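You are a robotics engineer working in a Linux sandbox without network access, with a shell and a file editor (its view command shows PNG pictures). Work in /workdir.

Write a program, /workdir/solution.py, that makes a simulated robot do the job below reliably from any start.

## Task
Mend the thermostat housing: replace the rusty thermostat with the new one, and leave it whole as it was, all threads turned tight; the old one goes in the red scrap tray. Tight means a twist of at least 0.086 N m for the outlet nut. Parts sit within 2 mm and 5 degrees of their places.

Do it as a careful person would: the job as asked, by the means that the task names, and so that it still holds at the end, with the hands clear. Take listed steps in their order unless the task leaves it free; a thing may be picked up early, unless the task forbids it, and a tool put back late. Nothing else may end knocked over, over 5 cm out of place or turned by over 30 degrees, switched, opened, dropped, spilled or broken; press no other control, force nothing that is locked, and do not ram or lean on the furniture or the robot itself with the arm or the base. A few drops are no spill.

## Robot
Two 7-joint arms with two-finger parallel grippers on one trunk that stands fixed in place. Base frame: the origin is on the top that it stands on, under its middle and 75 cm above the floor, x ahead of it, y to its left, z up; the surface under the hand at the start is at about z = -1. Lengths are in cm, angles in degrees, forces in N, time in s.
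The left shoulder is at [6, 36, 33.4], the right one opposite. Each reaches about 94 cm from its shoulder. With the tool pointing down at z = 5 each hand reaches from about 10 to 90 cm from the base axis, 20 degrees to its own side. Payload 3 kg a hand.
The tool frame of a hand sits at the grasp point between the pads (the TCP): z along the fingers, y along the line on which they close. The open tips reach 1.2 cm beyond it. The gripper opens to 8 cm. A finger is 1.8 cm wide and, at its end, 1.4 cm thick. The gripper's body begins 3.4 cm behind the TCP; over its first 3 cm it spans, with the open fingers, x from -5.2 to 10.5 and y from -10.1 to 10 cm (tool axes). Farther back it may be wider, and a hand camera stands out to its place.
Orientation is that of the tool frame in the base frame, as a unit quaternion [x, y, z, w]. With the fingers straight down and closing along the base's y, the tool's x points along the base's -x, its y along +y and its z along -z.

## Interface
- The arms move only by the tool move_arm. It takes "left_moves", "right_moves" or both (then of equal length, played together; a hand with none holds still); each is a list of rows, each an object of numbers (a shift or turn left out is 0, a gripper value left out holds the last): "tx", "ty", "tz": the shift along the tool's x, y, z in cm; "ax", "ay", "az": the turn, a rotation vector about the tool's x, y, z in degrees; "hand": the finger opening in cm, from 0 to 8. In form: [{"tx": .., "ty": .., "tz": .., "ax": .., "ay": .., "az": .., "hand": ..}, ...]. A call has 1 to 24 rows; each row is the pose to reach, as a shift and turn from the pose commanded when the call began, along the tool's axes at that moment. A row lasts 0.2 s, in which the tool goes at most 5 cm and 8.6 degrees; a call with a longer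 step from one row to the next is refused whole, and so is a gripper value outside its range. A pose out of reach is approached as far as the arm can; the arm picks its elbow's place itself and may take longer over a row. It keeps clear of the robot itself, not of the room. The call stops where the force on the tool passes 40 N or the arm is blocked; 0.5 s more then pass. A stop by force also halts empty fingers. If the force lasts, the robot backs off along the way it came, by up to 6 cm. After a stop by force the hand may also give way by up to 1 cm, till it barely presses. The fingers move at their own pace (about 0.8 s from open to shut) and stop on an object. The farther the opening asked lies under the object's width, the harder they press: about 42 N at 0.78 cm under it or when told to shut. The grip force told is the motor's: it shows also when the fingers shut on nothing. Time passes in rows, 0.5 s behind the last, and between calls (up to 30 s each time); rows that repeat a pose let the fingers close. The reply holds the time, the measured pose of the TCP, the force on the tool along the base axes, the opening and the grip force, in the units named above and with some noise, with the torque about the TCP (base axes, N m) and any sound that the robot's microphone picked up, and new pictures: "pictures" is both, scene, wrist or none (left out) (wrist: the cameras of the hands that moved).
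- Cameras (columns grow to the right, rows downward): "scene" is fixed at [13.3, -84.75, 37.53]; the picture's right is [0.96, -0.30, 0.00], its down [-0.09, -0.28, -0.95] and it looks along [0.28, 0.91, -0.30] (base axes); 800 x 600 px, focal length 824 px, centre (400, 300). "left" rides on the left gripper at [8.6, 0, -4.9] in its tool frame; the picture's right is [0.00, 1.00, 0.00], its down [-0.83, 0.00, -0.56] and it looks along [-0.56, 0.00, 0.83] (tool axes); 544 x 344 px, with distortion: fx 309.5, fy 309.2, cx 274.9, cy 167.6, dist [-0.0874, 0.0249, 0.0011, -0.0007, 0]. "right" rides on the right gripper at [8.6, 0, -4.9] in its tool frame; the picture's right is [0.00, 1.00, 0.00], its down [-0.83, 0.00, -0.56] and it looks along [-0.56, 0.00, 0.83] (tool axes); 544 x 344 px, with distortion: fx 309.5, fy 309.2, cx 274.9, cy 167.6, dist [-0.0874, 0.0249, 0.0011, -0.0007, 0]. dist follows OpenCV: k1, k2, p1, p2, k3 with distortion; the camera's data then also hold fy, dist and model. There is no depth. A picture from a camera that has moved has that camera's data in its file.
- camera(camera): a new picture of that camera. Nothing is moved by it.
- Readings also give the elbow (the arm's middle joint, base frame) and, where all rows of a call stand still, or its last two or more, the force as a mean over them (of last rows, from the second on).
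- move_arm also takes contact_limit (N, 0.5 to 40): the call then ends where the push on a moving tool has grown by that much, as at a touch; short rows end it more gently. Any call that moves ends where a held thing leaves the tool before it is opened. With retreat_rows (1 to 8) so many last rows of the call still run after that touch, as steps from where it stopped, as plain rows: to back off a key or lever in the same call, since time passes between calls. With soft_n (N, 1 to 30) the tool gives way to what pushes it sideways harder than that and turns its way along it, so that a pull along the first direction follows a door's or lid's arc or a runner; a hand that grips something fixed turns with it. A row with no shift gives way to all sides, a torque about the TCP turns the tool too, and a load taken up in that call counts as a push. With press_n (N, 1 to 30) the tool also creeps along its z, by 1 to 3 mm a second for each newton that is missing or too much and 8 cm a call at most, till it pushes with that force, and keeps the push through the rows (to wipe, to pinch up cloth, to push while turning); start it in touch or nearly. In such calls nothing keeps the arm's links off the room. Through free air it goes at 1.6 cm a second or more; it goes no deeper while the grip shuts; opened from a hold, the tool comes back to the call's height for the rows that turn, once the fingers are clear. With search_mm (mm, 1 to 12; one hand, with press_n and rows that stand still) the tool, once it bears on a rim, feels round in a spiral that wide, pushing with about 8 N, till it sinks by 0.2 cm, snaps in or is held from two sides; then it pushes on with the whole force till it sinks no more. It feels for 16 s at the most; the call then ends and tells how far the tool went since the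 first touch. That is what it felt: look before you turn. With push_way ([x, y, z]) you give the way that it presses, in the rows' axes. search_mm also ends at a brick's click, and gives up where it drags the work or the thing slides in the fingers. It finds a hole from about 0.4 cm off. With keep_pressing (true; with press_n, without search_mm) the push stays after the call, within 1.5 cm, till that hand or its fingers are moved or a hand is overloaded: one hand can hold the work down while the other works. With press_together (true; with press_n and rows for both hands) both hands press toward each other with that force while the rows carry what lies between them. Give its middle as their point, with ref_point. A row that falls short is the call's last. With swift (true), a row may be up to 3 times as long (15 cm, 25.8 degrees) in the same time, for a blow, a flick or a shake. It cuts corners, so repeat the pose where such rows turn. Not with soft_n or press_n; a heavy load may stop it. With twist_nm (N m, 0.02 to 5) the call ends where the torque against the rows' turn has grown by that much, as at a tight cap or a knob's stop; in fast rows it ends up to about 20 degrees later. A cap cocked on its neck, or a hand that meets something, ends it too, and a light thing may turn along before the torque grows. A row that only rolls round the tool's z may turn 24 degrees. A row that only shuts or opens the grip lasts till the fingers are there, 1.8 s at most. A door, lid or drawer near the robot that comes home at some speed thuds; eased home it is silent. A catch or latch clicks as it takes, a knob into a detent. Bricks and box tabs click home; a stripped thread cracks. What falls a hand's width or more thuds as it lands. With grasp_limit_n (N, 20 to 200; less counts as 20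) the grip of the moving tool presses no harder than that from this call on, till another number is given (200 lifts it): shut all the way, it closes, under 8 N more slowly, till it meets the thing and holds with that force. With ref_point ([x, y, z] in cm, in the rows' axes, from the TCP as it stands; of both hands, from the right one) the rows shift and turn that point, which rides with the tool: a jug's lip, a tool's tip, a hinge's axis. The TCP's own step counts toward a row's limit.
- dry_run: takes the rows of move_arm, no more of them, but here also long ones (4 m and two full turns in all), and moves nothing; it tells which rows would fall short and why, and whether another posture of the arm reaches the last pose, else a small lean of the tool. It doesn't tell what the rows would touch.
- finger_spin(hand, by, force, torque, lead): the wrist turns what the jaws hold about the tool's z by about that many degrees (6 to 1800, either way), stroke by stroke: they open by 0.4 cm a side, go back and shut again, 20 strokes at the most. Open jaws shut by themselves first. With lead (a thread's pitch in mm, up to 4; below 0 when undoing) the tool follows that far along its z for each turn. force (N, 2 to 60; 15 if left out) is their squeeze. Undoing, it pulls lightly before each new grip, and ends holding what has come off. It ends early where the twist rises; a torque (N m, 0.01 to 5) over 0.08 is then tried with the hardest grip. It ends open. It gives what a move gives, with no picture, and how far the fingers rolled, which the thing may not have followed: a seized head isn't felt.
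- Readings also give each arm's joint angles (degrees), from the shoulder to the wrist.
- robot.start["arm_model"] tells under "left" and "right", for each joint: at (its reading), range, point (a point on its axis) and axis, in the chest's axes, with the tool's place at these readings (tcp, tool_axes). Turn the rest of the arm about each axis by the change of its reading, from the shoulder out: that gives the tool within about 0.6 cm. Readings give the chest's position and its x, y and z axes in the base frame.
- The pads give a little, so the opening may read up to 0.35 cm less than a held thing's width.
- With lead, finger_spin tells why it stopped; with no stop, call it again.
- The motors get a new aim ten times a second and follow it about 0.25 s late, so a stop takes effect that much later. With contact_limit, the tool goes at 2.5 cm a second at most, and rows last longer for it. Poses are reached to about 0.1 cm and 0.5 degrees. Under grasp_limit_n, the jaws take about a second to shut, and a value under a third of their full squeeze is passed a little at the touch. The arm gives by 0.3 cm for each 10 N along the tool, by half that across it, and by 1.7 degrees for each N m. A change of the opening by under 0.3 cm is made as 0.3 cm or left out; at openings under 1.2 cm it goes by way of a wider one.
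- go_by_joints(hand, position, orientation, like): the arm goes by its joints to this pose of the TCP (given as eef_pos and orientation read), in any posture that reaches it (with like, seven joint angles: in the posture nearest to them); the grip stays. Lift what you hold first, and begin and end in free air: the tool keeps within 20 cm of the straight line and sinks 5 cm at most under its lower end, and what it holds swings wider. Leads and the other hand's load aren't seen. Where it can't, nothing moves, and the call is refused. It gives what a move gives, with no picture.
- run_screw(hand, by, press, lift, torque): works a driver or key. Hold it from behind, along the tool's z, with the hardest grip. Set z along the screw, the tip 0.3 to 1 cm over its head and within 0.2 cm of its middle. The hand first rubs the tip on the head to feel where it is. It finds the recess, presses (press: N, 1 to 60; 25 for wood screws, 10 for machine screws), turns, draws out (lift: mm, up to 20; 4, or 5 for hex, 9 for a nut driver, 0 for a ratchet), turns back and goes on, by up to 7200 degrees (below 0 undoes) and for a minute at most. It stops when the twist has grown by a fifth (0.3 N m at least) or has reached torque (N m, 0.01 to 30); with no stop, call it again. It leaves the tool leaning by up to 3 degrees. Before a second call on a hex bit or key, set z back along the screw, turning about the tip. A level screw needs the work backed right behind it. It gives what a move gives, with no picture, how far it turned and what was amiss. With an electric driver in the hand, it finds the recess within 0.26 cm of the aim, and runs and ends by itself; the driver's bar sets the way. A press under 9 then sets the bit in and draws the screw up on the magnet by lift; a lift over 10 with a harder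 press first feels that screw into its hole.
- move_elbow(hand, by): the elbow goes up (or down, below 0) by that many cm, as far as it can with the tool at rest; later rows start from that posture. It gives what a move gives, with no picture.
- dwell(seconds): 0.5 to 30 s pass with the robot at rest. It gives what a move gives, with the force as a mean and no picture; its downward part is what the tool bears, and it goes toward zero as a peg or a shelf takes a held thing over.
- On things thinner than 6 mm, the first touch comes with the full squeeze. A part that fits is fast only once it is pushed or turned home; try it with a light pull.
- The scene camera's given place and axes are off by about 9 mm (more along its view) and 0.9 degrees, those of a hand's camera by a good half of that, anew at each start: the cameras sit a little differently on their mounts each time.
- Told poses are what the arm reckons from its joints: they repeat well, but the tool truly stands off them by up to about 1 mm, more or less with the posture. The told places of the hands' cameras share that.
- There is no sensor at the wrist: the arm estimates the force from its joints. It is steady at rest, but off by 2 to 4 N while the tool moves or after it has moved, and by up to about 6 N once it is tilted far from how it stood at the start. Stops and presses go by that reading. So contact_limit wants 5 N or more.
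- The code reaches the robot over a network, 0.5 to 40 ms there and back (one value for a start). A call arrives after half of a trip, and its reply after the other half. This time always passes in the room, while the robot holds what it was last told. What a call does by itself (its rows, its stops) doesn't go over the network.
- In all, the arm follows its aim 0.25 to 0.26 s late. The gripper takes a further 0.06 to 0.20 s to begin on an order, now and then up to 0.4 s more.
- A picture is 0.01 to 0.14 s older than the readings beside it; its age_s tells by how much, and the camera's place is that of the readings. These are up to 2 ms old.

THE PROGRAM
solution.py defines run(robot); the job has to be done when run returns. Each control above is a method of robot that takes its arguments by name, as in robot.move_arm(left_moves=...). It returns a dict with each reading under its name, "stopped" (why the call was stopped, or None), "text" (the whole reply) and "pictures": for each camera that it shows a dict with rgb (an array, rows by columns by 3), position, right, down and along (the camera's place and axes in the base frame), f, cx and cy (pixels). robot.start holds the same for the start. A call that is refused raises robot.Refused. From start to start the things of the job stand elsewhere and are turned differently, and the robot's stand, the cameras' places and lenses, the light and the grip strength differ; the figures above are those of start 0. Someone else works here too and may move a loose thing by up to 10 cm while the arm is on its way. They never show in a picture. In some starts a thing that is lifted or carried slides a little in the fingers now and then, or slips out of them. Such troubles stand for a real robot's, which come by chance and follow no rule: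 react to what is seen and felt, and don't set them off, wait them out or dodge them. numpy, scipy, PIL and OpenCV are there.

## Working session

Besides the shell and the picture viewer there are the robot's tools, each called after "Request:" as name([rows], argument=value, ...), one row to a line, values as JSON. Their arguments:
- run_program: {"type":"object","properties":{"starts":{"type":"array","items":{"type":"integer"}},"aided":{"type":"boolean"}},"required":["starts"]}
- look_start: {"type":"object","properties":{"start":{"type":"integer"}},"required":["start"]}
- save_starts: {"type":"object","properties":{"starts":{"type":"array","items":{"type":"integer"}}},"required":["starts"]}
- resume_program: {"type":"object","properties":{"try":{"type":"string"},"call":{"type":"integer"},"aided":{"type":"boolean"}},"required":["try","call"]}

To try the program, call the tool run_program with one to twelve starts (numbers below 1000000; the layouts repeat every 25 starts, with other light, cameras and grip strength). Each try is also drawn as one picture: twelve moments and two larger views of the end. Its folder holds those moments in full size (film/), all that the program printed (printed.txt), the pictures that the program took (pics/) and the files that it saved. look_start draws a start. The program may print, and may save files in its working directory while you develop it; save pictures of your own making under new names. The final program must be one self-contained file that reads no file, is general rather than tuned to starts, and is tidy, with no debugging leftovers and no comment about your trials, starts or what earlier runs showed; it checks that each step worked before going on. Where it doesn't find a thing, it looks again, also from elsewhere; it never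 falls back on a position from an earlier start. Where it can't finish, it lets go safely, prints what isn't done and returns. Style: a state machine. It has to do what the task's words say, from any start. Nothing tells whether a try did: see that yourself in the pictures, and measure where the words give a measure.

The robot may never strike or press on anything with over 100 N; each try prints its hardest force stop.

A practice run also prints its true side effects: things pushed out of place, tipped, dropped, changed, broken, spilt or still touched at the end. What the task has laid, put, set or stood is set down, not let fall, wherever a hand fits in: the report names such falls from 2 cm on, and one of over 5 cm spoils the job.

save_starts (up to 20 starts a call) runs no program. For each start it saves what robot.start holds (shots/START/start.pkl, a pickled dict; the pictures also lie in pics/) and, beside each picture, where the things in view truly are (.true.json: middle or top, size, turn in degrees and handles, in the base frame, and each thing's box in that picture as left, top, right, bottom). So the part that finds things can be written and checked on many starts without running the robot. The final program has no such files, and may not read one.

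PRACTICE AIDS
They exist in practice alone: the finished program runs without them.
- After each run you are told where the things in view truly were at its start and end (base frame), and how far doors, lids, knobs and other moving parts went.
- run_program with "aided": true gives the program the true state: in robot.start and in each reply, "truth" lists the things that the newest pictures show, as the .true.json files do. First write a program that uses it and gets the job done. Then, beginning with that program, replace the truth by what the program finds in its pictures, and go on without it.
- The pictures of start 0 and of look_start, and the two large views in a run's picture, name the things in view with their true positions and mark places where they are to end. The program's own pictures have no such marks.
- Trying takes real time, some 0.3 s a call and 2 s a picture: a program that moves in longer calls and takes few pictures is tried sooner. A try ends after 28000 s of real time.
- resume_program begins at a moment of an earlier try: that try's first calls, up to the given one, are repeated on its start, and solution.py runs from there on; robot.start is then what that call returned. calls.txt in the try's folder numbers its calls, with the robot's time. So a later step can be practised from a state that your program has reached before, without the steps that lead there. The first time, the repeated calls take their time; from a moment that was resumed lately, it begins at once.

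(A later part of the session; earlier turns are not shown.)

```bash
cd /workdir && cat src/f_*.py
```

```text
# ---------------------------------------------------------------- seeing

# Mean and spread of log(red / green), log(blue / green) and log brightness, each relative to the blue table top.
PAINTS = {
    'table': ((0.0, 0.0, -0.1), (0.06, 0.055, 0.5)),
    'grey': ((0.20, -0.24, 0.45), (0.06, 0.07, 0.40)),
    'black': ((0.19, -0.20, -0.9), (0.08, 0.09, 0.45)),
    'brass': ((0.38, -0.85, 0.25), (0.08, 0.22, 0.5)),
    'rust': ((0.75, -0.7, -0.15), (0.18, 0.2, 0.5)),
    'green': ((-0.85, -0.85, 0.0), (0.35, 0.25, 0.5)),
    'red': ((1.4, -0.25, -0.4), (0.35, 0.15, 0.55))}
MIXES = {'plain': {'grey': 1, 'black': 1}, 'rubber': {'grey': 0.5, 'black': 1}, 'brown': {'rust': 1, 'brass': 1}}
LOOKALIKES = {'grey': ('grey', 'rubber'), 'black': ('black', 'rubber'),
              'brass': ('brass', 'brown'), 'brown': ('brass', 'brown')}
MOUNT_LEEWAY = np.array([0.4, 0.4, 0.8, 0.008, 0.008, 0.008])


class Picture:
    """A hand camera's picture, with the odds of each paint at each pixel."""

    def __init__(self, shot, arm, body):
        self.arm = arm
        self.told = frame_at(shot['position'])
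        self.told[:3, :3] = np.column_stack([shot['right'], shot['down'], shot['along']])
        self.focus, self.centre = np.array([shot['f'], shot['fy']]), np.array([shot['cx'], shot['cy']])
        self.distortion = shot['dist']
        self.fingers = Thing('fingers', finger_solids(arm.gap), arm.frame)
        self.rgb = cv2.GaussianBlur(np.float32(shot['rgb']), (0, 0), 0.7)
        red, green, blue = np.moveaxis(np.log(self.rgb + 4), 2, 0)
        colour = np.stack([red - green, blue - green, (red + green + blue) / 3], -1)
        known = arm.table_colour
        blueness = np.percentile((blue - red)[green > 3.5], 88) if known is None else known[1] - known[0]
        bluish = (blue - red > blueness - 0.15) & (green > 3.5)
        if known is None or bluish.mean() > 0.03:
            arm.table_colour = np.median(colour[bluish], 0)
        colour -= arm.table_colour
        odds = [(1 + (((colour - np.float32(mean)) / np.float32(spread)) ** 2).sum(2) / 8) ** -5.5 / np.prod(spread)
                for mean, spread in PAINTS.values()]
        self.odds = dict(zip(PAINTS, np.float32(odds / (sum(odds) + 1e-3))))
        for mix, shares in MIXES.items():
            self.odds[mix] = sum(share * self.odds[paint] for paint, share in shares.items())
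        self.clear = np.ones(self.rgb.shape[:2], np.float32)
        ball = rings([(0.5, -1), (1.1, -0.4), (1.1, 0.4), (0.5, 1)], 8)
        for a, b, radius in body:
            self.hide(np.vstack([a + radius * ball, b + radius * ball]))
        self.beside_robot = self.clear > 0
        for solid in self.fingers.solids:
            self.hide(carried(arm.frame, solid.corners * (1, 1, 1.3)))

    def hide(self, corners):
        corners = corners[within(self.frame, corners)[:, 2] > 1]
        if len(corners):
            cv2.fillConvexPoly(self.clear, cv2.convexHull(np.int32(self.pixels(corners))), 0)

    def hide_thing(self, thing, paints=None):
        for solid in thing.solids:
            if paints is None or solid.paint in paints:
                self.hide(carried(thing.frame, solid.corners))

    @property
    def frame(self):
        return self.told @ nudge(self.arm.mount)

    def pixels(self, points):
        local = within(self.frame, points)
        x, y = np.moveaxis(local[..., :2] / np.maximum(local[..., 2:], 0.1), -1, 0)
        k1, k2, p1, p2, _ = self.distortion
        r2 = np.minimum(x * x + y * y, 2)
        scale = 1 + k1 * r2 + k2 * r2 * r2 + 2 * (p1 * np.clip(y, -2, 2) + p2 * np.clip(x, -2, 2))
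        return np.stack([x * scale + p2 * r2, y * scale + p1 * r2], -1) * self.focus + self.centre

    def shows(self, points, margin=4):
        pixels = self.pixels(points)
        inside = np.clip(pixels, margin, np.subtract(self.rgb.shape[1::-1], 1 + margin))
        return (pixels == inside).all(-1) & self.beside_robot[np.int32(inside[..., 1]), np.int32(inside[..., 0])]

    def outline(self, thing, others, spacing):
        """Points on a thing's visible outline, the step of one pixel outward at each, and the paint inside."""
        camera = self.frame
        points, steps, owners = [np.zeros((0, 3))], [np.zeros((0, 3))], []
        for index, solid in enumerate(thing.solids):
            corners = carried(thing.frame, solid.corners)
            local = within(camera, corners)
            if not solid.crisp or local[:, 2].min() < 0.5:
                continue
            flat = local[:, :2] / local[:, 2:] * self.focus
            hull = cv2.convexHull(np.float32(flat), returnPoints=False)[:, 0]
            after = np.roll(hull, -1)
            lengths = np.minimum(np.linalg.norm(flat[after] - flat[hull], axis=1), 600)
            along = np.interp(np.arange(0.5, lengths.sum(), spacing), np.r_[0, lengths.cumsum()], range(len(hull) + 1))
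            edge = along.astype(int)
            tangents = corners[after[edge]] - corners[hull[edge]]
            found = corners[hull[edge]] + (along - edge)[:, None] * tangents
            outward = np.cross(tangents, found - camera[:3, 3])
            size = within(camera, found)[:, 2:] / self.focus[0]
            points.append(found)
            steps.append(size * outward / np.linalg.norm(outward, axis=1, keepdims=True))
            owners += [index] * len(found)
        points, steps, owners = np.concatenate(points), np.concatenate(steps), np.array(owners, int)
        seen = self.shows(points)
        points, steps, owners = points[seen], steps[seen], owners[seen]
        targets = np.concatenate([points + offset * steps for offset in (-0.5, 0.5, 2.5)])
        solids, met, _ = first_hits([thing, *others], camera[:3, 3], targets)
        paints = np.array([solid.paint for solid in solids] + [''])
        inner, outer, beyond = met.reshape(3, -1)
        keep = (inner == owners) & (paints[outer] != paints[owners]) & (paints[beyond] == paints[outer])
        return points[keep], steps[keep], paints[owners[keep]]

    def edges(self, points, steps, paints, reach):
        """How many pixels outward of each outline point the picture has its edge, and how sure that is."""
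        offsets = np.arange(-reach - 3, reach + 4)
        where = np.float32(self.pixels(points[:, None] + offsets[:, None] * steps[:, None]))
        colours = cv2.remap(self.rgb, where, None, cv2.INTER_LINEAR, borderMode=cv2.BORDER_REPLICATE)
        odds = np.zeros(where.shape[:2])
        for paint in set(paints):
            odds[paints == paint] = cv2.remap(self.odds[paint], where[paints == paint], None, cv2.INTER_LINEAR)
        slope = np.linalg.norm(colours[:, 3:-1] - colours[:, 1:-3], axis=2)
        before, here, after = slope[:, :-2], slope[:, 1:-1], slope[:, 2:]
        inside, outside = np.maximum(odds[:, :-6], odds[:, 1:-5]), np.minimum(odds[:, 5:-1], odds[:, 6:])
        sure = (here > before) * (here >= after) * here / (here + 10) * np.clip(1.5 * (inside - outside), 0, 1)
        best = np.arange(len(points)), np.argmax(sure / (1 + (offsets[3:-3] / reach) ** 2), 1)
        shift = 0.5 * (after - before)[best] / np.maximum((2 * here - before - after)[best], 1e-3)
        return offsets[3:-3][best[1]] + np.clip(shift, -0.5, 0.5), sure[best]


def levers(frame, points, ways):
    """How far the points go along their ways for each shift and turn of a frame that carries them."""
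    ways = ways @ frame[:3, :3]
    return np.hstack([ways, np.cross(within(frame, points), ways)])


def align(pictures, thing, others, freedom, yaw=0.0, calibrate=False, reaches=(10, 6, 4, 3, 2), lax=1.0):
    """Move a thing till its outline lies on the pictures' edges. Returns the share that does.

    The freedom is how far it may shift and turn, along level axes at the yaw. Calibrating also moves the camera.
    """
    arm = pictures[0].arm
    frame, pivot = thing.frame, frame_at(thing.place, yaw)
    leeway = np.r_[freedom[:3], np.radians(freedom[3:]), MOUNT_LEEWAY * calibrate]
    change, share = np.r_[np.zeros(6), arm.mount * calibrate], 0.0
    for reach in reaches:
        rows, misses, weights, slack = [], [], [], []
        for picture in pictures:
            jobs = [(thing, [*others, picture.fingers], 1)] + [(picture.fingers, [], 0)] * calibrate
            for measured, hiding, moves in jobs:
                points, steps, paints = picture.outline(measured, hiding, 3.0)
                if len(points):
                    miss, sure = picture.edges(points, steps, paints, reach)
                    gain = steps / (steps ** 2).sum(1, keepdims=True)
                    rows.append(np.hstack([moves * levers(pivot, points, gain), -levers(picture.frame, points, gain)]))
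                    misses.append(miss)
                    weights.append(sure)
                    slack.append(1.0 + 0.04 * np.linalg.norm(gain, axis=1))
        if sum(map(len, rows)) < 10:
            return 0.0
        rows, misses, weights = np.concatenate(rows), np.concatenate(misses), np.concatenate(weights)
        wanted, scaled, left = misses + rows @ change, rows * leeway, misses
        for scale in reach * np.array([1, 0.5, 0.3, 0.3]):
            weighted = scaled.T * weights / (1 + (left / scale) ** 2) ** 2 / 2.0
            change = leeway * np.linalg.solve(weighted @ scaled + np.eye(12), weighted @ wanted)
            left = wanted - rows @ change
        share = np.mean((abs(left) < lax * np.concatenate(slack)) & (weights > 0.15))
        thing.frame = pivot @ nudge(change[:6]) @ np.linalg.inv(pivot) @ frame
        if calibrate:
            arm.mount = change[6:]
    return share


def plan_view(pictures, points, paints):
    """The odds of each paint at a grid of points, over all the pictures that show them."""
    total, count = [0.015] * len(paints), 0.1
    for picture in pictures:
        where = np.float32(picture.pixels(points))
        shown = cv2.remap(picture.clear, where, None, cv2.INTER_NEAREST)
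        total = [known + shown * cv2.remap(picture.odds[paint], where, None, cv2.INTER_LINEAR)
                 for known, paint in zip(total, paints)]
        count = count + shown
    return [known / count for known in total]


def probes(thing, eye, ground):
    """Points on a thing and on the ground round it as seen from the eye, and their paints."""
    corners = carried(thing.frame, thing.corners)
    floor = corners[:, 2].min()
    shadow = (eye + (corners - eye) * (eye[2] - floor) / (eye[2] - corners[:, 2:]))[:, :2]
    margin = 0.16 * np.ptp(shadow, axis=0)
    xs, ys = np.linspace(shadow.min(0) - margin, shadow.max(0) + margin, 30).T
    targets = np.stack([*np.meshgrid(xs, ys), np.full((30, 30), floor)], -1).reshape(-1, 3)
    solids, met, points = first_hits([thing], eye, targets)
    away, nearest = ndimage.distance_transform_edt(met.reshape(30, 30) < 0, return_indices=True)
    heights = points.reshape(30, 30, 3)[tuple(nearest)].reshape(-1, 3)[:, 2:]
    keep = (away.ravel() < 3.2) & (away.ravel() != 1)
    points = eye + (targets - eye) * (eye[2] - heights) / (eye[2] - floor)
    return points[keep], [solids[index].paint if index >= 0 else ground for index in met[keep]]


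def likely_frames(pictures, thing, frames, span, cell, ground, count):
    """The best matches of a thing's paints among the frames, each shifted by up to span in x and y."""
    centre = frames[0][:3, 3]
    eye = pictures[0].frame[:3, 3] if len(pictures) == 1 else centre + (0, 0, 200)
    sets = [probes(Thing(thing.name, thing.solids, frame), eye, ground) for frame in frames]
    sets = [(np.int32(np.round((points - centre) / (cell, cell, 2 * cell))), paints) for points, paints in sets]
    pad = max(abs(cells[:, :2]).max() for cells, _ in sets)
    half = np.int32(np.divide(span, cell))
    grid = np.stack(np.meshgrid(*(cell * np.arange(-n - pad, n + pad + 1) for n in half), 0, indexing='ij'), -1)
    wanted = {(level, paint) for cells, paints in sets for level, paint in zip(cells[:, 2], paints)}
    layers = {}
    for level in {level for level, _ in wanted}:
        keys = [key for key in wanted if key[0] == level]
        points = grid[:, :, 0] + centre + (0, 0, 2 * cell * level)
        layers.update(zip(keys, plan_view(pictures, points, [paint for _, paint in keys])))
    scores = []
    for cells, paints in sets:
        sums = {paint: np.zeros(2 * half + 1, np.float32) for paint in set(paints)}
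        for (i, j, level), paint in zip(cells + (pad, pad, 0), paints):
            sums[paint] += layers[level, paint][i:i + 2 * half[0] + 1, j:j + 2 * half[1] + 1]
        scores.append(np.average([np.log(0.05 + total / paints.count(paint)) for paint, total in sums.items()], 0,
                                 [min(paints.count(paint), 8) for paint in sums]))
    scores, found = np.array(scores), []
    for _ in range(count):
        k, i, j = np.unravel_index(scores.argmax(), scores.shape)
        found.append((np.exp(scores[k, i, j]), frame_at((*cell * ((i, j) - half), 0)) @ frames[k]))
        for layer, frame in zip(scores, frames):
            if angle_between(frame, frames[k]) < 35:
                cv2.circle(layer, (int(j), int(i)), int(0.6 * thing.radius / cell), -9, -1)
    return found


def spot(pictures, thing, frames, span, others, count, rise=0.0):
    """Put a thing where its paints and its outline match best, but not on one of its kind. Returns how well they do."""
    cell, results = 0.25 * thing.radius ** 0.5, []
    for score, thing.frame in likely_frames(pictures, thing, frames, span, cell, 'table', count):
        if not results or score > 0.7 * results[0][1]:
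            share = align(pictures, thing, others, (2, 2, rise, 0, 0, 10), reaches=(10, 6, 4, 3))
            if not any(other.name == thing.name and np.linalg.norm(other.place - thing.place) < 1 for other in others):
                results.append((share * score, score, thing.frame))
    match, _, thing.frame = max(results, key=lambda result: result[0], default=(0, 0, frames[0]))
    return match


def likely_places(pictures, part, others, low, high):
    """The places in a box where the pictures show most of a part's paint that is not another thing's."""
    paint = part.solids[0].paint
    for picture, thing in product(pictures, others):
        picture.hide_thing(thing, ('plain', *LOOKALIKES[paint]))
    cell = 0.3 * part.radius ** 0.5
    grid = np.stack(np.meshgrid(*(np.arange(*ends, cell) for ends in zip(low, high)), indexing='ij'), -1)
    votes = np.prod([0.2 + plan_view([picture], grid.reshape(len(grid), -1, 3), [paint])[0] for picture in pictures], 0)
    votes = ndimage.gaussian_filter(votes.reshape(grid.shape[:3]), 0.4 * part.radius / cell, mode='constant')
    peaks = votes == ndimage.maximum_filter(votes, 5)
    return grid[peaks][np.argsort(-votes[peaks])[:30]]


def tumble(pictures, part, others, place):
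    """Turn a part about a place into the way that it lies in the pictures. Returns how well it matches them."""
    leans, sway = (range(0, 181, 30), 20) if part.wide else (NUT_RESTS, 2)
    freedom, rough, fine = (1, 1, 1, sway, sway, 20), [], []
    for lean, roll in product(leans, range(0, part.period, 30)):
        for way in np.linspace(0, 360, max(1, round(12 * heading(lean)[1])), endpoint=False):
            turn = frame_at(place, way) @ nudge([0, 0, 0, 0, np.radians(lean), 0]) @ frame_at(0, roll)
            part.frame = turn @ frame_at(-part.corners.mean(0))
            rough.append((align(pictures, part, others, freedom, reaches=(16, 10, 6, 4)), part.frame))
    for _, part.frame in sorted(rough, key=lambda result: -result[0])[:10]:
        fine.append((align(pictures, part, others, freedom, reaches=(6, 4, 3, 2, 2), lax=0.35), part.frame))
    _, part.frame = max(fine, key=lambda result: result[0])
    return align(pictures, part, others, freedom, reaches=[2])


def seat_camera(pictures):
    """Find roughly how the camera sits on its mount, from the fingers that it shows."""
    arm, fingers = pictures[0].arm, pictures[0].fingers
    shifts = np.mgrid[-1.4:1.5:0.1, -1.4:1.5:0.1, -2.4:2.5:0.15].reshape(3, -1).T
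    points, steps, paints = pictures[0].outline(fingers, [], 12)
    scores = np.zeros(len(shifts))
    for point, step, paint in zip(points, steps, paints):
        moved = point - shifts @ pictures[0].frame[:3, :3].T
        where = np.float32(pictures[0].pixels(np.stack([moved - 3 * step, moved + 3 * step])))
        for picture in pictures:
            inside, outside = cv2.remap(picture.odds[paint], where, None, cv2.INTER_LINEAR, None, cv2.BORDER_REPLICATE)
            scores += inside * (1.2 - outside)
    arm.mount = np.r_[arm.mount[:3] + shifts[scores.argmax()], np.zeros(3)]
```

```bash
cd /workdir && cat src/g_*.py
```

```text
# ---------------------------------------------------------------- getting about and finding things

# Joint angles from where an arm begins its work to where it waits; it swings folded up, clear of the walls.
SWING = np.array([[60, -22, 0, 135, 0, 67, 0], [20, -45, 0, 158, 0, 67, 0],
                  [-80, -45, 0, 158, 0, 67, 0], [-90, 0, 0, 110, 0, 70, 0.0]])
READY, ASIDE = SWING[0], SWING[-1]
HUB = np.array([26.0, 0.0, 24.0])
TABLE_CELLS = np.stack(np.meshgrid(np.arange(-40.0, 80), np.arange(-65.0, 66), indexing='ij'), -1)
WALL_MARGIN, ELBOW_ROOM, SKIRT = 1.5, 5.0, 12.0
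# What a way costs: beginning it afresh, changing arms for it, a way that is hard to go, and one that cannot be gone.
FRESH_START, CHANGE_OF_ARMS, AWKWARD, HOPELESS = 5.0, 15.0, 20.0, 100.0
BATCH = 64
# Which pose of a way stands above the task's first one.
ABOVE = 5
NEAR_VIEW, FAR_VIEW = (6, 10, 15, 22), (22, 32)


def routes(start, tasks, heights, skirted):
    """Ways from a pose through each task's poses: up, across and down, turning either way.

    They lead across straight, by the hub, or round one of the skirted places.
    """
    options = []
    short_turn = wrap(tasks[:, 0, 3] - start[3])
    for turn in (short_turn, short_turn - np.copysign(360, short_turn)):
        work = tasks.copy()
        work[..., 3] += (start[3] + turn - tasks[:, 0, 3])[:, None]
        first = np.tile(start, (len(tasks), 1, 1))
        straight = np.linspace(first[:, 0], work[:, 0], 5, axis=1)
        straight[..., 2] = np.maximum(straight[..., 2], heights[:, None])
        crossings = [straight, straight[:, [0, 0, 2, 4, 4]]]
        crossings[-1][:, 1:4, :3] = HUB
        for place in skirted:
            leave, arrive = bearing(straight[:, [0, 4], :3] - place).T
            angles = np.linspace(leave, leave + wrap(arrive - leave), 3, axis=1)
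            crossings.append(straight.copy())
            crossings[-1][:, 1:4, :2] = place[:2] + SKIRT * heading(angles)
        options += [np.concatenate([first, across, work], 1) for across in crossings]
    return np.stack(options)


def shortfall(margins, least, wanted):
    """The cost of the narrowest margin along each way."""
    margin = margins.min(1)
    return HOPELESS * (margin < least) + AWKWARD * np.clip((wanted - margin) / (wanted - least), 0, 2) ** 2


def view_tasks(place, yaws, heights):
    """Poses from which the hand camera shows a place."""
    return np.array([[[*(place[:2] - heading(yaw) * (slope * (height + 5) - 8.6)), place[2] + height, yaw, 0]]
                     for height in heights for slope in (0.6, 0.85) for yaw in yaws])


class Bench:
    """The things on the table, and the arms that move among them."""

    def __init__(self, robot, work, others):
        self.robot, self.work, self.things = robot, work, [work, *others]
        self.arms = [Arm(robot, side) for side in SIDES]
        self.arm = None
        self.table, self.bare, self.wall = -0.5, None, None
        self.held, self.hold = None, None
        self.homes, self.lost, self.hemmed_in, self.bumps = {}, [], set(), []

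    def other(self, arm):
        return self.arms[1 - self.arms.index(arm)]

    def host(self, part):
        """The thing that bears a part, or the part itself."""
        return next((thing for thing in self.things if part in thing.parts), part)

    def frame(self, part):
        host = self.host(part)
        return part.frame if host is part else host.frame @ host.parts[part]

    def around(self, thing):
        return [other for other in [*self.things, self.held] if other not in (thing, None)]

    def stands(self, thing):
        return thing.lean < 15 and abs(thing.place[2] - self.table) < 0.3

    def detach(self, part):
        """A part is no longer where it was: in the hand, on a host or on the table."""
        host = self.host(part)
        part.frame = self.frame(part)
        if part is self.held:
            part.frame, self.held = self.arm.frame @ self.hold, None
        elif host is part:
            self.things.remove(part)
        else:
            host.bear({other: frame for other, frame in host.parts.items() if other is not part})

    def lose(self, part, why):
        """Note that a part has to be searched for. Returns the trouble to raise."""
        self.detach(part)
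        self.lost.append(part)
        self.hemmed_in.discard(part)
        return Trouble(f'the {part.name} {why}')

    def crossing_heights(self, start, ends):
        """How high the tool has to go so that its load and its body pass over what stands near each straight way."""
        hang, width = 2.5, 9.0
        if self.held:
            load = carried(self.arm.frame @ self.hold, self.held.corners) - self.arm.position
            span = np.linalg.norm(load[:, :2], axis=1).max()
            hang, width = 1.0 - load[:, 2].min() + span * (self.held.lean > 15), span + 3.5
        ways = np.linspace(start[:3], ends[:, :3], 24) * (1, 1, 0) + (0, 0, self.table + 2)
        heights = np.full(len(ends), self.table + hang + 0.5)
        for thing in self.things:
            if thing.top < HUB[2]:
                distance = thing.distance(ways).min(0)
                heights = np.maximum(heights, thing.top + np.select([distance < width, distance < 15], [hang, 0], -99))
        return heights

    def crowding(self, arm, poses, track, other_joints, opening, spare):
        """What it costs that an arm comes near the robot, the room or the things along each of its tracks."""
        own, centres = self_clearance(track, arm.side, other_joints)
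        fingers = np.array([(0, side * (opening / 2 + y), z) for side in (-1, 1) for y, z in FINGER_BALLS])
        tips = poses[:, :, None, :3] + np.einsum('...ij,nj->...ni', tool_axes(poses), fingers)
        from_wall = -(centres[..., :2] @ self.wall[:2] + self.wall[2]) - WALL_MARGIN
        room = (np.minimum(centres[..., 2] - self.table, from_wall) - ARM_BALLS[:, 4]).min(-1)
        centres, radii = np.concatenate([centres, tips], 2), np.r_[ARM_BALLS[:, 4], [FINGER_RADIUS] * len(fingers)]
        for thing in self.things:
            if thing is not spare:
                room = np.minimum(room, (thing.distance(centres, 3.0) - radii).min(-1))
        return shortfall(own, 0.5, 6) + shortfall(room, 0.3, 3)

    def risk(self, ways):
        """What it costs to carry a load high up or over things, where it would be worse if it slipped out."""
        below = np.linspace(ways[:, :ABOVE, :3], ways[:, 1:ABOVE + 1, :3], 8) * (1, 1, 0) + (0, 0, self.table)
        over = np.any([thing.distance(below) < 0.5 for thing in self.things], 0).mean(0)
        return (ways[:, :, 2].max(1) - ways[:, -1, 2] + (over * np.linalg.norm(below[-1] - below[0], axis=2)).sum(1)) / 2

    def rate(self, arm, tasks, opening=3.0, spare=None, afresh=True):
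        """The best way for an arm through each task, and what it costs. The spare thing is meant to be touched."""
        if len(tasks) > BATCH:
            halves = [self.rate(arm, half, opening, spare, afresh) for half in np.array_split(tasks, 2)]
            return [np.concatenate(results) for results in zip(*halves)]
        joints, others = (READY, ASIDE) if afresh else (arm.joints, self.other(arm).joints)
        start = pose_of(link_frames(READY, arm.side)[7]) if afresh else arm.pose
        options = routes(start, tasks, self.crossing_heights(start, tasks[:, 0]), [self.work.place] * bool(self.held))
        ways = options.reshape(-1, *options.shape[2:])
        poses = np.linspace(ways[:, :-1], ways[:, 1:], 5, axis=2)[:, :, 1:].reshape(len(ways), -1, 5)
        poses, track, short = (values[:, 3:] for values in (poses, *roll_out(joints, poses, arm.side)))
        play = np.minimum(track - JOINT_LOW, JOINT_HIGH - track).min(-1)
        length = abs(np.diff(ways, axis=1)).sum(1) @ (2, 2, 2, 1, 2)
        costs = shortfall(play, 1.5, 12) + HOPELESS * (short.max(1) > 1) + length / 100
        possible = costs < HOPELESS
        costs[possible] += self.crowding(arm, poses[possible], track[possible], others, opening, spare)
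        if self.held:
            costs += self.risk(ways)
        for place in self.bumps:
            costs += 2 * AWKWARD * (np.linalg.norm(ways[:, ABOVE, :3] - place, axis=1) < 4)
        costs = costs.reshape(len(options), -1)
        return costs.min(0), options[costs.argmin(0), range(len(tasks))]

    def approach(self, tasks, opening=None, spare=None, extra=lambda arm: 0.0, limit=HOPELESS):
        """Bring a hand above the first pose of the easiest task. Returns which task that is."""
        @cache
        def rated(arm, afresh):
            costs, ways = self.rate(arm, np.array(tasks), opening or self.arm.gap + 1, spare, afresh)
            return costs + extra(arm), ways

        options = [(self.arm, False, 0), (self.arm, True, FRESH_START)]
        options += [] if self.held else [(self.other(self.arm), True, CHANGE_OF_ARMS)]
        if rated(self.arm, False)[0].min() > FRESH_START:
            options.sort(key=lambda option: rated(*option[:2])[0].min() + option[2])
        for arm, afresh, _ in options[:1] + [option for option in options[1:] if option[1]]:
            costs, ways = rated(arm, afresh)
            if afresh and costs.min() < limit:
                self.take_up(arm)
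                rated.cache_clear()
                costs, ways = rated(arm, False)
            for index in np.argsort(costs)[:24]:
                if costs[index] < limit and arm.reaches(ways[index][1:]):
                    self.travel(ways[index], None if self.held else opening)
                    return index
        raise OutOfReach('no hand gets there')

    def travel(self, way, opening):
        """Go up and across. After a bump all ways are gone more slowly, and those to the same place are shunned."""
        step = (2.0 if self.held else 3.0) / (1 + len(self.bumps))
        try:
            self.arm.move(way[1], step=step)
            self.arm.move(*way[2:ABOVE + 1], opening=opening, step=step)
        except Bump:
            self.bumps.append(way[ABOVE, :3])
            raise

    def withdraw(self):
        """Lift the working hand clear of everything, into the posture from which it begins."""
        arm = self.arm
        ready = pose_of(link_frames(READY, arm.side)[7])
        _, (way,) = self.rate(arm, np.array([[ready]]), afresh=False)
        arm.move(way[1], step=2.5)
        arm.play(subdivide(way[1:], 3.0, 7.5))
        with suppress(self.robot.Refused):
            arm.take_posture(READY)

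    def take_up(self, arm):
        """Let this arm work, with the other one out of its way."""
        way_in = SWING[-2::-1] if self.arm else [READY]
        if self.arm:
            self.withdraw()
        if arm is not self.arm:
            self.arm = None
            for joints in SWING[1:]:
                self.other(arm).take_posture(joints)
            for joints in way_in:
                arm.take_posture(joints)
            self.arm = arm

    def look(self, arm=None):
        arm = arm or self.arm
        other = self.other(arm)
        body = MAST_CAPSULES + placed_capsules(arm.joints, arm.side, 3) + placed_capsules(other.joints, other.side)
        picture = Picture(self.robot.camera(camera=arm.side)['pictures'][arm.side], arm, body)
        if self.held:
            self.held.frame = arm.frame @ self.hold
            picture.hide_thing(self.held)
        return picture

    def views(self, place, heights, spare=None):
        """Pictures of a place from three sides, each with empty jaws at another opening."""
        arm = self.arm
        for yaw, opening in ((50, 7.0), (130, 4.0), (210, 1.5)):
            tasks = view_tasks(place, -arm.sign * (yaw + np.arange(-30, 31, 15)), heights)
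            prices = tasks[:, 0, 2] - tasks[0, 0, 2] + abs(tasks[:, 0, 3] + arm.sign * yaw) / 15
            with suppress(OutOfReach):
                self.approach(tasks, opening, spare, lambda other: prices + HOPELESS * (other is not arm))
                arm.jaws(0 if self.held else opening)
                yield self.look()

    def sees(self, thing, *pictures):
        """Bring a thing's frame up to date from pictures. Returns whether they show it."""
        before, others = thing.frame, self.around(thing)
        rise = 0.0 if self.arm.calibrated else 1.0
        seen = align(pictures, thing, others, (0.7, 0.7, rise, 0, 0, 5)) > 0.45
        if not seen:
            frames = [frame_at(before[:3, 3], yaw) @ frame_at(-before[:3, 3]) @ before
                      for yaw in np.arange(0, thing.period, 10) - thing.period // 20 * 10]
            seen = (spot(pictures, thing, frames, (18, 18), others, 8, rise) > 0.25
                    and align(pictures, thing, others, (0.7, 0.7, rise, 0, 0, 5)) > 0.5)
        thing.frame = frame_at((0, 0, before[2, 3] - thing.place[2])) @ thing.frame if seen else before
        return seen

    def guesses(self, thing):
        """Places on the table at which to look for a thing: where it was, then ever farther from there."""
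        places = np.array([(*place, self.table) for place in [thing.place[:2], *product((12, 30), (-35, 0, 35))]])
        return places[np.argsort(np.linalg.norm(places - thing.place, axis=1))]

    def find(self, thing):
        """Look for a thing, from elsewhere if need be. Returns whether it was in view where it was thought to be."""
        place = thing.place
        if self.sees(thing, self.look()):
            return np.linalg.norm(thing.place - place) < 1.5
        if not any(self.sees(thing, picture) for picture in self.views(place, FAR_VIEW)):
            raise self.lose(thing, 'is not to be seen')
        return False

    def search(self, thing, hint):
        """Look all over the table for a lost thing, and see how it lies."""
        last = thing.frame
        for guess in self.guesses(thing):
            pictures = list(self.views(guess, FAR_VIEW))
            thing.frame = frame_at(guess, bearing(last[:, 0]))
            if pictures and (self.sees_standing(thing, pictures) or self.traces(thing, pictures, hint)):
                if self.stands(thing):
                    turn = wrap(thing.yaw - bearing(last[:, 0]), thing.period)
                    thing.frame = frame_at((*thing.place[:2], self.table), bearing(last[:, 0]) + turn)
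                self.lost.remove(thing)
                self.things.append(thing)
                return
        thing.frame = last
        raise Trouble(f'the {thing.name} is nowhere to be seen')

    def close_views(self, thing, place):
        return list(self.views(place, np.add(NEAR_VIEW, thing.radius)))

    def sees_standing(self, thing, pictures):
        """Whether a wide thing stands on the table by these pictures, and also from close by."""
        return (thing.wide and self.sees(thing, *pictures)
                and self.sees(thing, *self.close_views(thing, thing.place) or pictures))

    def traces(self, part, pictures, hint):
        """Look closely where the pictures show a fallen part's paint, and at a hint. Returns whether it is there."""
        if part.period > 120:
            return False
        size = part.radius
        places = likely_places(pictures, part, self.things, part.place - (22, 22, size), part.place + (22, 22, 15))
        bare = self.cells()[self.bare]
        places = [place for place in places if np.linalg.norm((bare - place)[:, :2], axis=1).min() < 2]
        for place in places[:1] + [hint] + places[1:3]:
            pictures = self.close_views(part, place)
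            if len(pictures) > 1:
                if place is not hint:
                    place = likely_places(pictures, part, self.things, place - 3 * size, place + 3 * size)[0]
                if tumble(pictures, part, self.things, place) > 0.6:
                    return True
        return False

    def calibrate(self, thing):
        """Measure the camera's mount from views round a thing; the first camera also measures the table's height."""
        arm = self.arm
        sights = [(picture, thing.place) for picture in self.views(thing.place + (0, 0, 4), (10, 14, 20, 28), thing)
                  if self.sees(thing, picture)]
        if len(sights) < 2 or np.ptp([place for _, place in sights], axis=0).max() > 1.5:
            self.find(thing)
            raise Trouble(f'the {thing.name} was not seen in one place from two sides')
        pictures, freedom = [picture for picture, _ in sights], (1, 1, not self.other(arm).calibrated, 0, 0, 5)
        if align(pictures, thing, self.around(thing), freedom, calibrate=True, reaches=(16, 10, 6, 4, 3, 2, 2)) < 0.45:
            raise Trouble(f'the views of the {thing.name} do not agree')
        arm.calibrated = True

    def set_table(self, height):
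        """All the things stand on a table of this height."""
        self.table = height
        for thing in self.things:
            thing.frame = frame_at((*thing.place[:2], height), thing.yaw)

    def cells(self):
        return np.dstack([TABLE_CELLS, np.full(TABLE_CELLS.shape[:2], self.table)])

    def map_table(self, pictures, board):
        """Note which cells are table top with nothing tall on it, and the wall along its edge behind a board."""
        cells = self.cells()
        bare = [plan_view([picture], cells, ['table'])[0] > 0.5 for picture in pictures]
        covered = [thing.distance(cells) < 1.5 for thing in self.things if thing is not board]
        self.bare = ndimage.binary_opening(ndimage.binary_closing(np.any(bare + covered, 0)))
        edges = ConvexHull(TABLE_CELLS[self.bare]).equations
        edges = edges[edges[:, :2] @ heading(board.yaw) > 0.85]
        self.wall = edges[np.argmax(edges @ (*carried(board.frame, board.corners)[:, :2].mean(0), 1))]

    def free_places(self, thing, margin, near, count, apart):
        """Places apart from each other where a thing can stand on the table, the nearest first."""
        cells = self.cells()
        room = ndimage.distance_transform_edt(self.bare & (cells[..., 0] > 0))
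        for other in self.around(thing):
            room = np.minimum(room, other.distance(cells) - ELBOW_ROOM * (other in self.hemmed_in))
        cells, places = cells[room > thing.radius + margin], []
        while len(cells) and len(places) < count:
            places.append(cells[np.linalg.norm(cells[:, :2] - near[:2], axis=1).argmin()])
            cells = cells[np.linalg.norm(cells - places[-1], axis=1) > apart]
        if not places:
            raise Trouble(f'there is no room for the {thing.name}')
        return places
```

```bash
cd /workdir && cat src/h_*.py
```

```text
# ---------------------------------------------------------------- handling things

TIGHT_TWIST, WRENCH_SQUEEZE, WRENCH_PRESS = 0.086, 28, 0.45
# A nut is turned with the fingertips this much higher than it is carried, clear of its flange.
TURNING_RISE = 0.22
# Where a part that does not go in is tried next, in steps of the play of its fit.
PECKS = np.vstack([np.zeros((2, 2)), heading(np.arange(6) * 60), 1.8 * heading(np.arange(10) * 36)])
# How far the tool may be tilted where it reaches down between the studs.
SUNK_TILT = 15
PARKING_YAWS = range(0, 360, 60)
# The tilts of the tool with which a fallen part is stood up; close over the table only the middle ones are possible.
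ROCKING = np.array([-40, -28, -22, -12, 0, 15, 30, 38, 45, 52, 60])
# A part that is let go at a greater lean than this stays lying.
TIPPING = 50

# Where a part is to go: frames to choose from and their prices, the thing that is to bear it,
# how far the tool may be tilted there, and how far it has to turn to both sides.
Goal = namedtuple('Goal', 'frames prices host tilt sweep', defaults=[0.0, None, 90, 0.0])


def swept(pose, sweep):
    """The task of taking a pose and turning by the sweep to both sides."""
    return [pose, turned(pose, -sweep), turned(pose, sweep)] if sweep else [pose]


def tip_reach(slant):
    """How far the fingertips reach beyond the TCP along a way that slants from them."""
    return abs(heading(slant)) @ (1.2, 0.9)


def grasp_pose(part, frame, yaw, tilt=0.0):
    """The pose that grasps a part in a frame: a wide one by its top if the hand is on that side, else by its foot."""
    yaw = bearing(frame[:, 0]) + yaw
    slant = wrap(tilt - np.degrees(np.arctan2(frame[:2, 2] @ heading(yaw), frame[2, 2])))
    x, y, z = carried(frame, (0, 0, part.grip.tips + tip_reach(slant) if part.wide and abs(slant) < 90 else 0.3))
    floor = carried(frame, part.corners)[:, 2].min()
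    return np.array([x, y, max(z, floor + 0.3 + tip_reach(tilt)), yaw, tilt])


def spin_nut(arm, flats):
    """Turn the nut between the open jaws by so many flats (above 0: undo), in strokes of 30 degrees to each side."""
    poses, openings, middle, way = [], [], arm.pose, np.sign(flats)
    for _ in range(abs(flats)):
        poses += [turned(middle, way * angle) for angle in (10, -10, -30)]
        for angle in (-30, -10, 10, 30, 30):
            poses.append(turned(raised(middle, way * PITCH * (angle + 30) / 360), way * angle))
        openings += [NUT_SLACK] * 3 + [NUT_PINCH] * 4 + [NUT_SLACK]
        middle = raised(middle, way * PITCH / 6)
    stopped = arm.play(poses + [turned(middle, way * 15), middle], openings, grasp_limit_n=200)
    if stopped:
        raise Trouble(f'the nut cannot be turned: {stopped}')


def felt_twist(arm):
    """The mean torque over a few small turns in the tightening direction; each move shifts the single readings."""
    readings = []
    for _ in range(8):
        arm.move(turned(arm.pose, -1))
        readings.append(arm.twist)
    return np.mean(readings)


def wrench_nut(arm, first, last):
    """One firm stroke between two angles that also holds the housing down. Returns the twist if the nut sticks fast.

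    A nut that sticks pries the jaws apart, so their squeeze limits the twist. It is read against that of open jaws.
    """
    middle, twist = arm.pose, None
    arm.move(turned(middle, first), opening=NUT_SLACK, turn=20)
    narrowest = arm.jaws(0, WRENCH_SQUEEZE)
    if narrowest < NUT_PINCH:
        raise Trouble('there is no nut between the jaws')
    arm.move(raised(arm.pose, -WRENCH_PRESS), step=0.06)
    for pose in subdivide([arm.pose, turned(arm.pose, last - first)], 1, 10):
        arm.move(pose, turn=20)
        narrowest = min(narrowest, arm.gap)
        if last < first and arm.gap > narrowest + 0.05:
            twist = felt_twist(arm)
            break
    arm.move(raised(arm.pose, WRENCH_PRESS), opening=NUT_SLACK, step=0.12)
    if twist is None:
        arm.move(raised(middle, PITCH * (last - first) / 360), turn=20)
        return None
    arm.move(turned(middle, 8), turn=20)
    return twist - felt_twist(arm)


class Fitter(Bench):
    """Picks things up and puts them down."""

    def look(self, arm=None):
        picture = super().look(arm)
        if self.held:
            self.check_hold(picture)
        return picture

    def check_hold(self, picture):
        """See that the part is still in the jaws, and whether it has slid there."""
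        arm, part = self.arm, self.held
        if arm.gap < part.grip.width - 0.35:
            raise self.lose(part, 'has slipped out of the fingers')
        expected = part.frame
        freedom = (0.3, 0.1, 0.3, 1, 8, 3) if part.wide else (0, 0, 0.3, 0, 0, 0)
        share = align([picture], part, self.things, freedom, arm.pose[3], reaches=(16, 10, 6, 4, 3, 2))
        if share > 0.55 and np.linalg.norm(carried(part.frame - expected, part.corners), axis=1).max() > 0.12:
            self.hold = np.linalg.inv(arm.frame) @ part.frame
        part.frame = arm.frame @ self.hold

    def reach(self, part, grips, extra, sweep=0.0, limit=HOPELESS):
        """Put the open jaws round a part, in the easiest of the grips (yaw, tilt)."""
        host = self.host(part)
        opening = part.grip.opening + 0.7 * (host.lean > 15)
        for _ in range(5):
            tasks = [swept(grasp_pose(part, self.frame(part), *grip), sweep) for grip in grips]
            self.hemmed_in.discard(host)
            try:
                index = self.approach(tasks, opening, host, extra, limit)
            except OutOfReach:
                self.hemmed_in.add(host)
                raise
            above = carried(self.frame(part), part.corners)[:, 2].max() - tasks[index][0][2] + 1.8
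            if not self.arm.calibrated:
                self.calibrate(host)
            elif self.find(host):
                self.arm.lower(raised(grasp_pose(part, self.frame(part), *grips[index]), above))
                if self.find(host):
                    pose = grasp_pose(part, self.frame(part), *grips[index])
                    self.arm.settle(raised(pose, above), 0.08)
                    self.arm.lower(pose, step=0.3)
                    self.arm.settle(pose, 0.06)
                    return
        raise Trouble(f'the {part.name} does not stay in one place')

    def grasp(self, part):
        """Shut the jaws on a part, which draws it to their middle, and see where along the pads it lies."""
        arm = self.arm
        excess = arm.jaws(0) - part.grip.width
        if not -0.3 < excess < (0.3 if self.stands(self.host(part)) else 1.0):
            raise self.lose(part, 'is not in the jaws as it should be')
        self.detach(part)
        spin = (bearing(part.frame[:3, :3].T @ arm.axes[:, 1]) - 90) * part.alike_all_round
        hold = np.linalg.inv(arm.frame) @ part.frame @ frame_at(0, spin)
        if part.wide:
            hold[:3, :3] = Rotation.align_vectors(hold[:3, 2] * (1, 0, 1), hold[:3, 2])[0].as_matrix() @ hold[:3, :3]
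        hold[1, 3] = -hold[1, 2] * part.corners[:, 2].max() / 2
        part.frame = arm.frame @ hold
        if align([self.look()], part, self.things, (0.2, 0, 0, 0, 0, 0), arm.pose[3]) > 0.7:
            hold = np.linalg.inv(arm.frame) @ part.frame
        self.held, self.hold = part, hold

    def lift(self, part):
        """Take the part between the jaws and draw it gently out of what it sits in."""
        self.grasp(part)
        self.arm.move(raised(self.arm.pose, 4.0 if part.wide and not self.stands(part) else 1.0), step=0.6)
        self.look()

    def carrying_pose(self, frame):
        """The tool pose that brings the held part into a frame."""
        return pose_of(frame @ np.linalg.inv(self.hold))

    def onward(self, part, goal):
        """What it costs to bring a part to a goal: by arm, by yaw and tilt of the grip, and by frame."""
        yaws = [0] if part.alike_all_round or not goal.host else part.grip.yaws
        tilts = np.array(part.grip.tilts)
        allowed = abs(tilts) <= goal.tilt
        tasks = np.array([swept(grasp_pose(part, frame, yaw, tilt), goal.sweep)
                          for yaw, tilt, frame in product(yaws, tilts[allowed], goal.frames)])
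        costs = np.full((2, len(yaws), len(tilts), len(goal.frames)), HOPELESS)
        rated = [self.rate(arm, tasks, part.grip.opening, goal.host or part)[0] for arm in self.arms]
        costs[:, :, allowed] = np.reshape(rated, costs[:, :, allowed].shape)
        return costs + goal.prices + abs(tilts[:, None]) / (2 if goal.tilt < 90 else 5)

    def fetch(self, part, goal, bearable=HOPELESS):
        """Pick a part up in a grip that also gets it to a goal, unless that adds more to the cost than is bearable."""
        grips = np.array(list(product(part.grip.yaws, part.grip.tilts)))
        sunk = carried(self.frame(part), part.corners)[:, 2].max() < self.host(part).top - 0.5
        costs = np.array([np.resize(cost, len(grips)) for cost in self.onward(part, goal).min(3)])
        costs += HOPELESS * sunk * (abs(grips[:, 1]) > SUNK_TILT)
        self.reach(part, grips, lambda arm: costs[self.arms.index(arm)], limit=min(costs.min() + bearable, HOPELESS))
        self.lift(part)

    def parking(self, part, near):
        """Frames in which a part can stand on the table, apart from everything."""
        places = self.free_places(part, 1.0 + 2.0 / part.radius, near, 28, 3.5 + 0.7 * part.radius)
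        return [frame_at(place, yaw) for place, yaw in product(places, PARKING_YAWS)]

    def stopover(self, part, goal):
        """Places on the table, priced by what it costs to take a part from there to a goal."""
        frames = self.parking(part, HUB)
        costs = self.onward(part, Goal(frames)) + self.onward(part, goal).min((1, 3), keepdims=True)
        prices = costs.min((0, 1, 2)).reshape(-1, len(PARKING_YAWS)).min(1)
        return Goal(frames, prices.repeat(len(PARKING_YAWS)))

    def shift(self, part, goal):
        """Take a part and stand it on the table."""
        self.fetch(part, goal)
        self.set_down(goal)

    def bring(self, part, goal):
        """Take a part in a grip that gets it to a goal, by way of the table if that is easier."""
        try:
            self.fetch(part, goal, AWKWARD)
        except OutOfReach:
            stopover = self.stopover(part, goal)
            with suppress(OutOfReach):
                self.fetch(part, stopover)
            if self.held:
                self.set_down(stopover)
            self.fetch(part, goal)

    def stand_up(self, part):
        """Pick a fallen part up with the tool tilted its way, and put it down with the tool tilted back."""
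        grips = list(product(bearing(part.frame[:, 2]) - part.yaw + np.arange(0, 360, 22.5), ROCKING))
        x, y, z = (part.frame[:3, 2] @ tool_axes([grasp_pose(part, part.frame, *grip) for grip in grips])).T
        slants, skews = np.degrees(np.arctan2(x, -z)), np.degrees(np.arctan2(abs(y), np.hypot(x, z)))
        costs = abs(slants - np.clip(slants, -22, 45)) / 2 + abs(slants) / 10 + skews / 2
        if part.wide:
            costs += HOPELESS * ((skews > 25) | (abs(slants) > 88) & (part.lean < 120))
        self.reach(part, grips, lambda arm: costs - costs.min())
        self.lift(part)
        self.park()

    def hover(self, host, seats, height, sweep=0.0):
        """Bring the held part to a height over one of the seats on a host, best the first. Returns that seat."""
        for _ in range(4):
            tasks = [swept(self.carrying_pose(host.frame @ seat), sweep) for seat in seats]
            seat = seats[self.approach(tasks, None, host, lambda arm: 4.0 * (np.arange(len(seats)) > 0))]
            if self.find(host):
                self.arm.move(raised(self.carrying_pose(host.frame @ seat), height), step=1.0)
                if self.find(host):
                    return seat
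        raise Trouble(f'the {host.name} does not stay in one place')

    def sinks_to(self, pose):
        """Lower the held part a little beyond a pose. Returns whether nothing held it up before that."""
        self.arm.go(raised(pose, -0.12), step=0.1)
        return self.arm.position[2] < pose[2] + 0.18

    def lower(self, frame):
        """Lower the held part the last bit, till it stands in a frame."""
        if not any(self.sinks_to(self.carrying_pose(frame)) for _ in range(2)):
            if self.arm.position[2] > self.carrying_pose(frame)[2] + 0.5:
                raise Trouble(f'the {self.held.name} does not come down')

    def let_go(self, frame, host=None):
        """The held part now stands in a frame, by itself or relative to a host."""
        part, self.held = self.held, None
        if host:
            host.bear({**host.parts, part: frame})
        else:
            part.frame = frame
            self.things.append(part)

    def release(self, frame, host=None):
        arm, opening = self.arm, self.held.grip.opening
        self.let_go(frame, host)
        arm.move(raised(arm.pose, 0.1))
        arm.jaws(opening)
        arm.move(raised(arm.pose, 3.5), step=1.0)

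    def set_down(self, goal):
        """Put the held part on the table, in the easiest of a goal's frames."""
        part, tasks = self.held, [[self.carrying_pose(frame)] for frame in goal.frames]
        frame = goal.frames[self.approach(tasks, part.grip.opening, extra=lambda arm: goal.prices)]
        self.check_bare(frame[:3, 3], self.look())
        self.arm.lower(raised(self.carrying_pose(frame), 0.6))
        self.look()
        self.lower(frame)
        self.release(frame)
        if not self.stands(part):
            raise self.lose(part, 'was put down askew')
        self.find(part)

    def check_bare(self, place, picture):
        """See that nothing unknown stands where the held part is to go."""
        for thing in self.things:
            picture.hide_thing(thing)
        picture.clear = cv2.erode(picture.clear, np.ones((15, 15)))
        cells = self.cells()
        taken = (plan_view([picture], cells, ['table'])[0] < 0.05) & self.bare
        if np.sum(taken & (np.linalg.norm(cells - place, axis=2) < self.held.radius + 2)) > self.held.radius:
            self.bare &= ~taken
            raise Trouble(f'something stands where the {self.held.name} was to go')

    def stance(self, tilt):
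        """The frame of the held part over the origin, with the tool at a tilt and as low as a table lets it come."""
        frame = np.eye(4)
        frame[:3] = tool_axes((0, 0, 0, 0, tilt)) @ self.hold[:3]
        lowest = min(carried(frame, self.held.corners)[:, 2].min(), -0.15 - tip_reach(tilt))
        frame[:3, 3] = 0, 0, frame[2, 3] - lowest
        return frame

    def park(self):
        """Put the held part on a free piece of the table: upright, or else lying so that it can be stood up next."""
        part, slant = self.held, self.carrying_pose(np.eye(4))[4]
        tilts = [slant] if abs(slant) < 20 else [np.clip(slant, ROCKING[0], ROCKING[-1]), -22, 15, 45]
        places = self.parking(part, (self.arm.position + HUB) / 2)
        frames = np.concatenate([places @ self.stance(tilt) for tilt in tilts])
        leans = np.degrees(np.arccos(np.clip(frames[:, 2, 2], -1, 1)))
        prices, lying = leans - np.clip(leans - TIPPING, 0, 100 - TIPPING), leans > TIPPING
        if lying.any():
            regrips = [[(*frame[:2, 3], self.table + 2, bearing(frame[:, 2]), 40)] for frame in frames[lying]]
            prices[lying] += self.rate(self.arm, np.array(regrips))[0] / 2
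        self.set_down(Goal(frames, prices - prices.min()))

    def insert(self, host, seats, depth, play, sweep=0.0):
        """Push the held part home into one of the seats on a host. Returns that seat."""
        seat = self.hover(host, seats, depth + 0.4, sweep)
        for peck in PECKS:
            pose = self.carrying_pose(host.frame @ seat) + (*play * peck, 0, 0, 0)
            self.arm.settle(raised(pose, depth + 0.15), play / 3)
            if all(self.sinks_to(raised(pose, height)) for height in (depth - 0.5, 0) if height >= 0):
                self.look()
                return seat
            self.arm.move(raised(pose, depth + 0.4), step=0.4)
            if not self.find(host):
                break
        raise Trouble(f'the {self.held.name} does not go into its place')

    def sits(self, part, picture):
        """Whether a picture shows a part where it belongs on its host."""
        host = self.host(part)
        if not self.sees(host, picture):
            return False
        part.frame = seat = self.frame(part)
        hiding = [Thing(other.name, other.solids, self.frame(other)) for other in host.parts if other is not part]
        share = align([picture], part, hiding, (0.3, 0.3, 0.3, 4, 4, 4) if part.wide else (0, 0, 0.3, 0, 0, 4))
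        off = np.linalg.norm(carried(part.frame - seat, part.corners.mean(0)))
        return share > 0.4 and off < 0.2 and part.lean < 3.5

    def check_still(self, host):
        """See that a host has not turned along with a nut."""
        before = host.frame
        if not self.sees(host, self.look()) or angle_between(before, host.frame) > 8:
            self.homes.setdefault(host, before)
            raise Trouble(f'the {host.name} turns along with a nut')

    def note_turn(self, nut, flats):
        host = self.host(nut)
        frame = host.parts[nut].copy()
        frame[2, 3] = max(frame[2, 3] + flats * PITCH / 6, NUT_SEAT)
        host.bear({**host.parts, nut: frame})
        self.check_still(host)

    def screw(self, nut, flats):
        """Run the nut between the open jaws up (above 0) or down its stud."""
        for count in np.diff(np.linspace(0, flats, 2 + abs(flats) // 12).round().astype(int)):
            spin_nut(self.arm, count)
            self.note_turn(nut, count)

    def tighten(self, nut):
        """Turn the nut between the open jaws down firmly till it is tight. Returns the twist that it has borne."""
        beginnings = []
        for _ in range(27):
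            twist = wrench_nut(self.arm, beginnings.pop() if beginnings else 30, -30)
            self.note_turn(nut, -1)
            if twist is not None and twist > 1.25 * TIGHT_TWIST:
                return twist
            if twist is not None:
                # The jaws may have shut on the nut's corners, where they have no purchase.
                beginnings = beginnings or [30, -10, 10]
        raise Trouble('a nut does not get tight')

    def free_hand(self):
        """Put down what the hand holds, or let go of what it touches, and lift it clear."""
        if self.held:
            self.arm.jaws(0)
            self.look()
            self.park()
        else:
            self.arm.jaws(min(self.arm.gap + 0.7, 8))
            self.arm.move(raised(self.arm.pose, np.clip(HUB[2] - self.arm.pose[2], 0, 4)), step=1.0)
```

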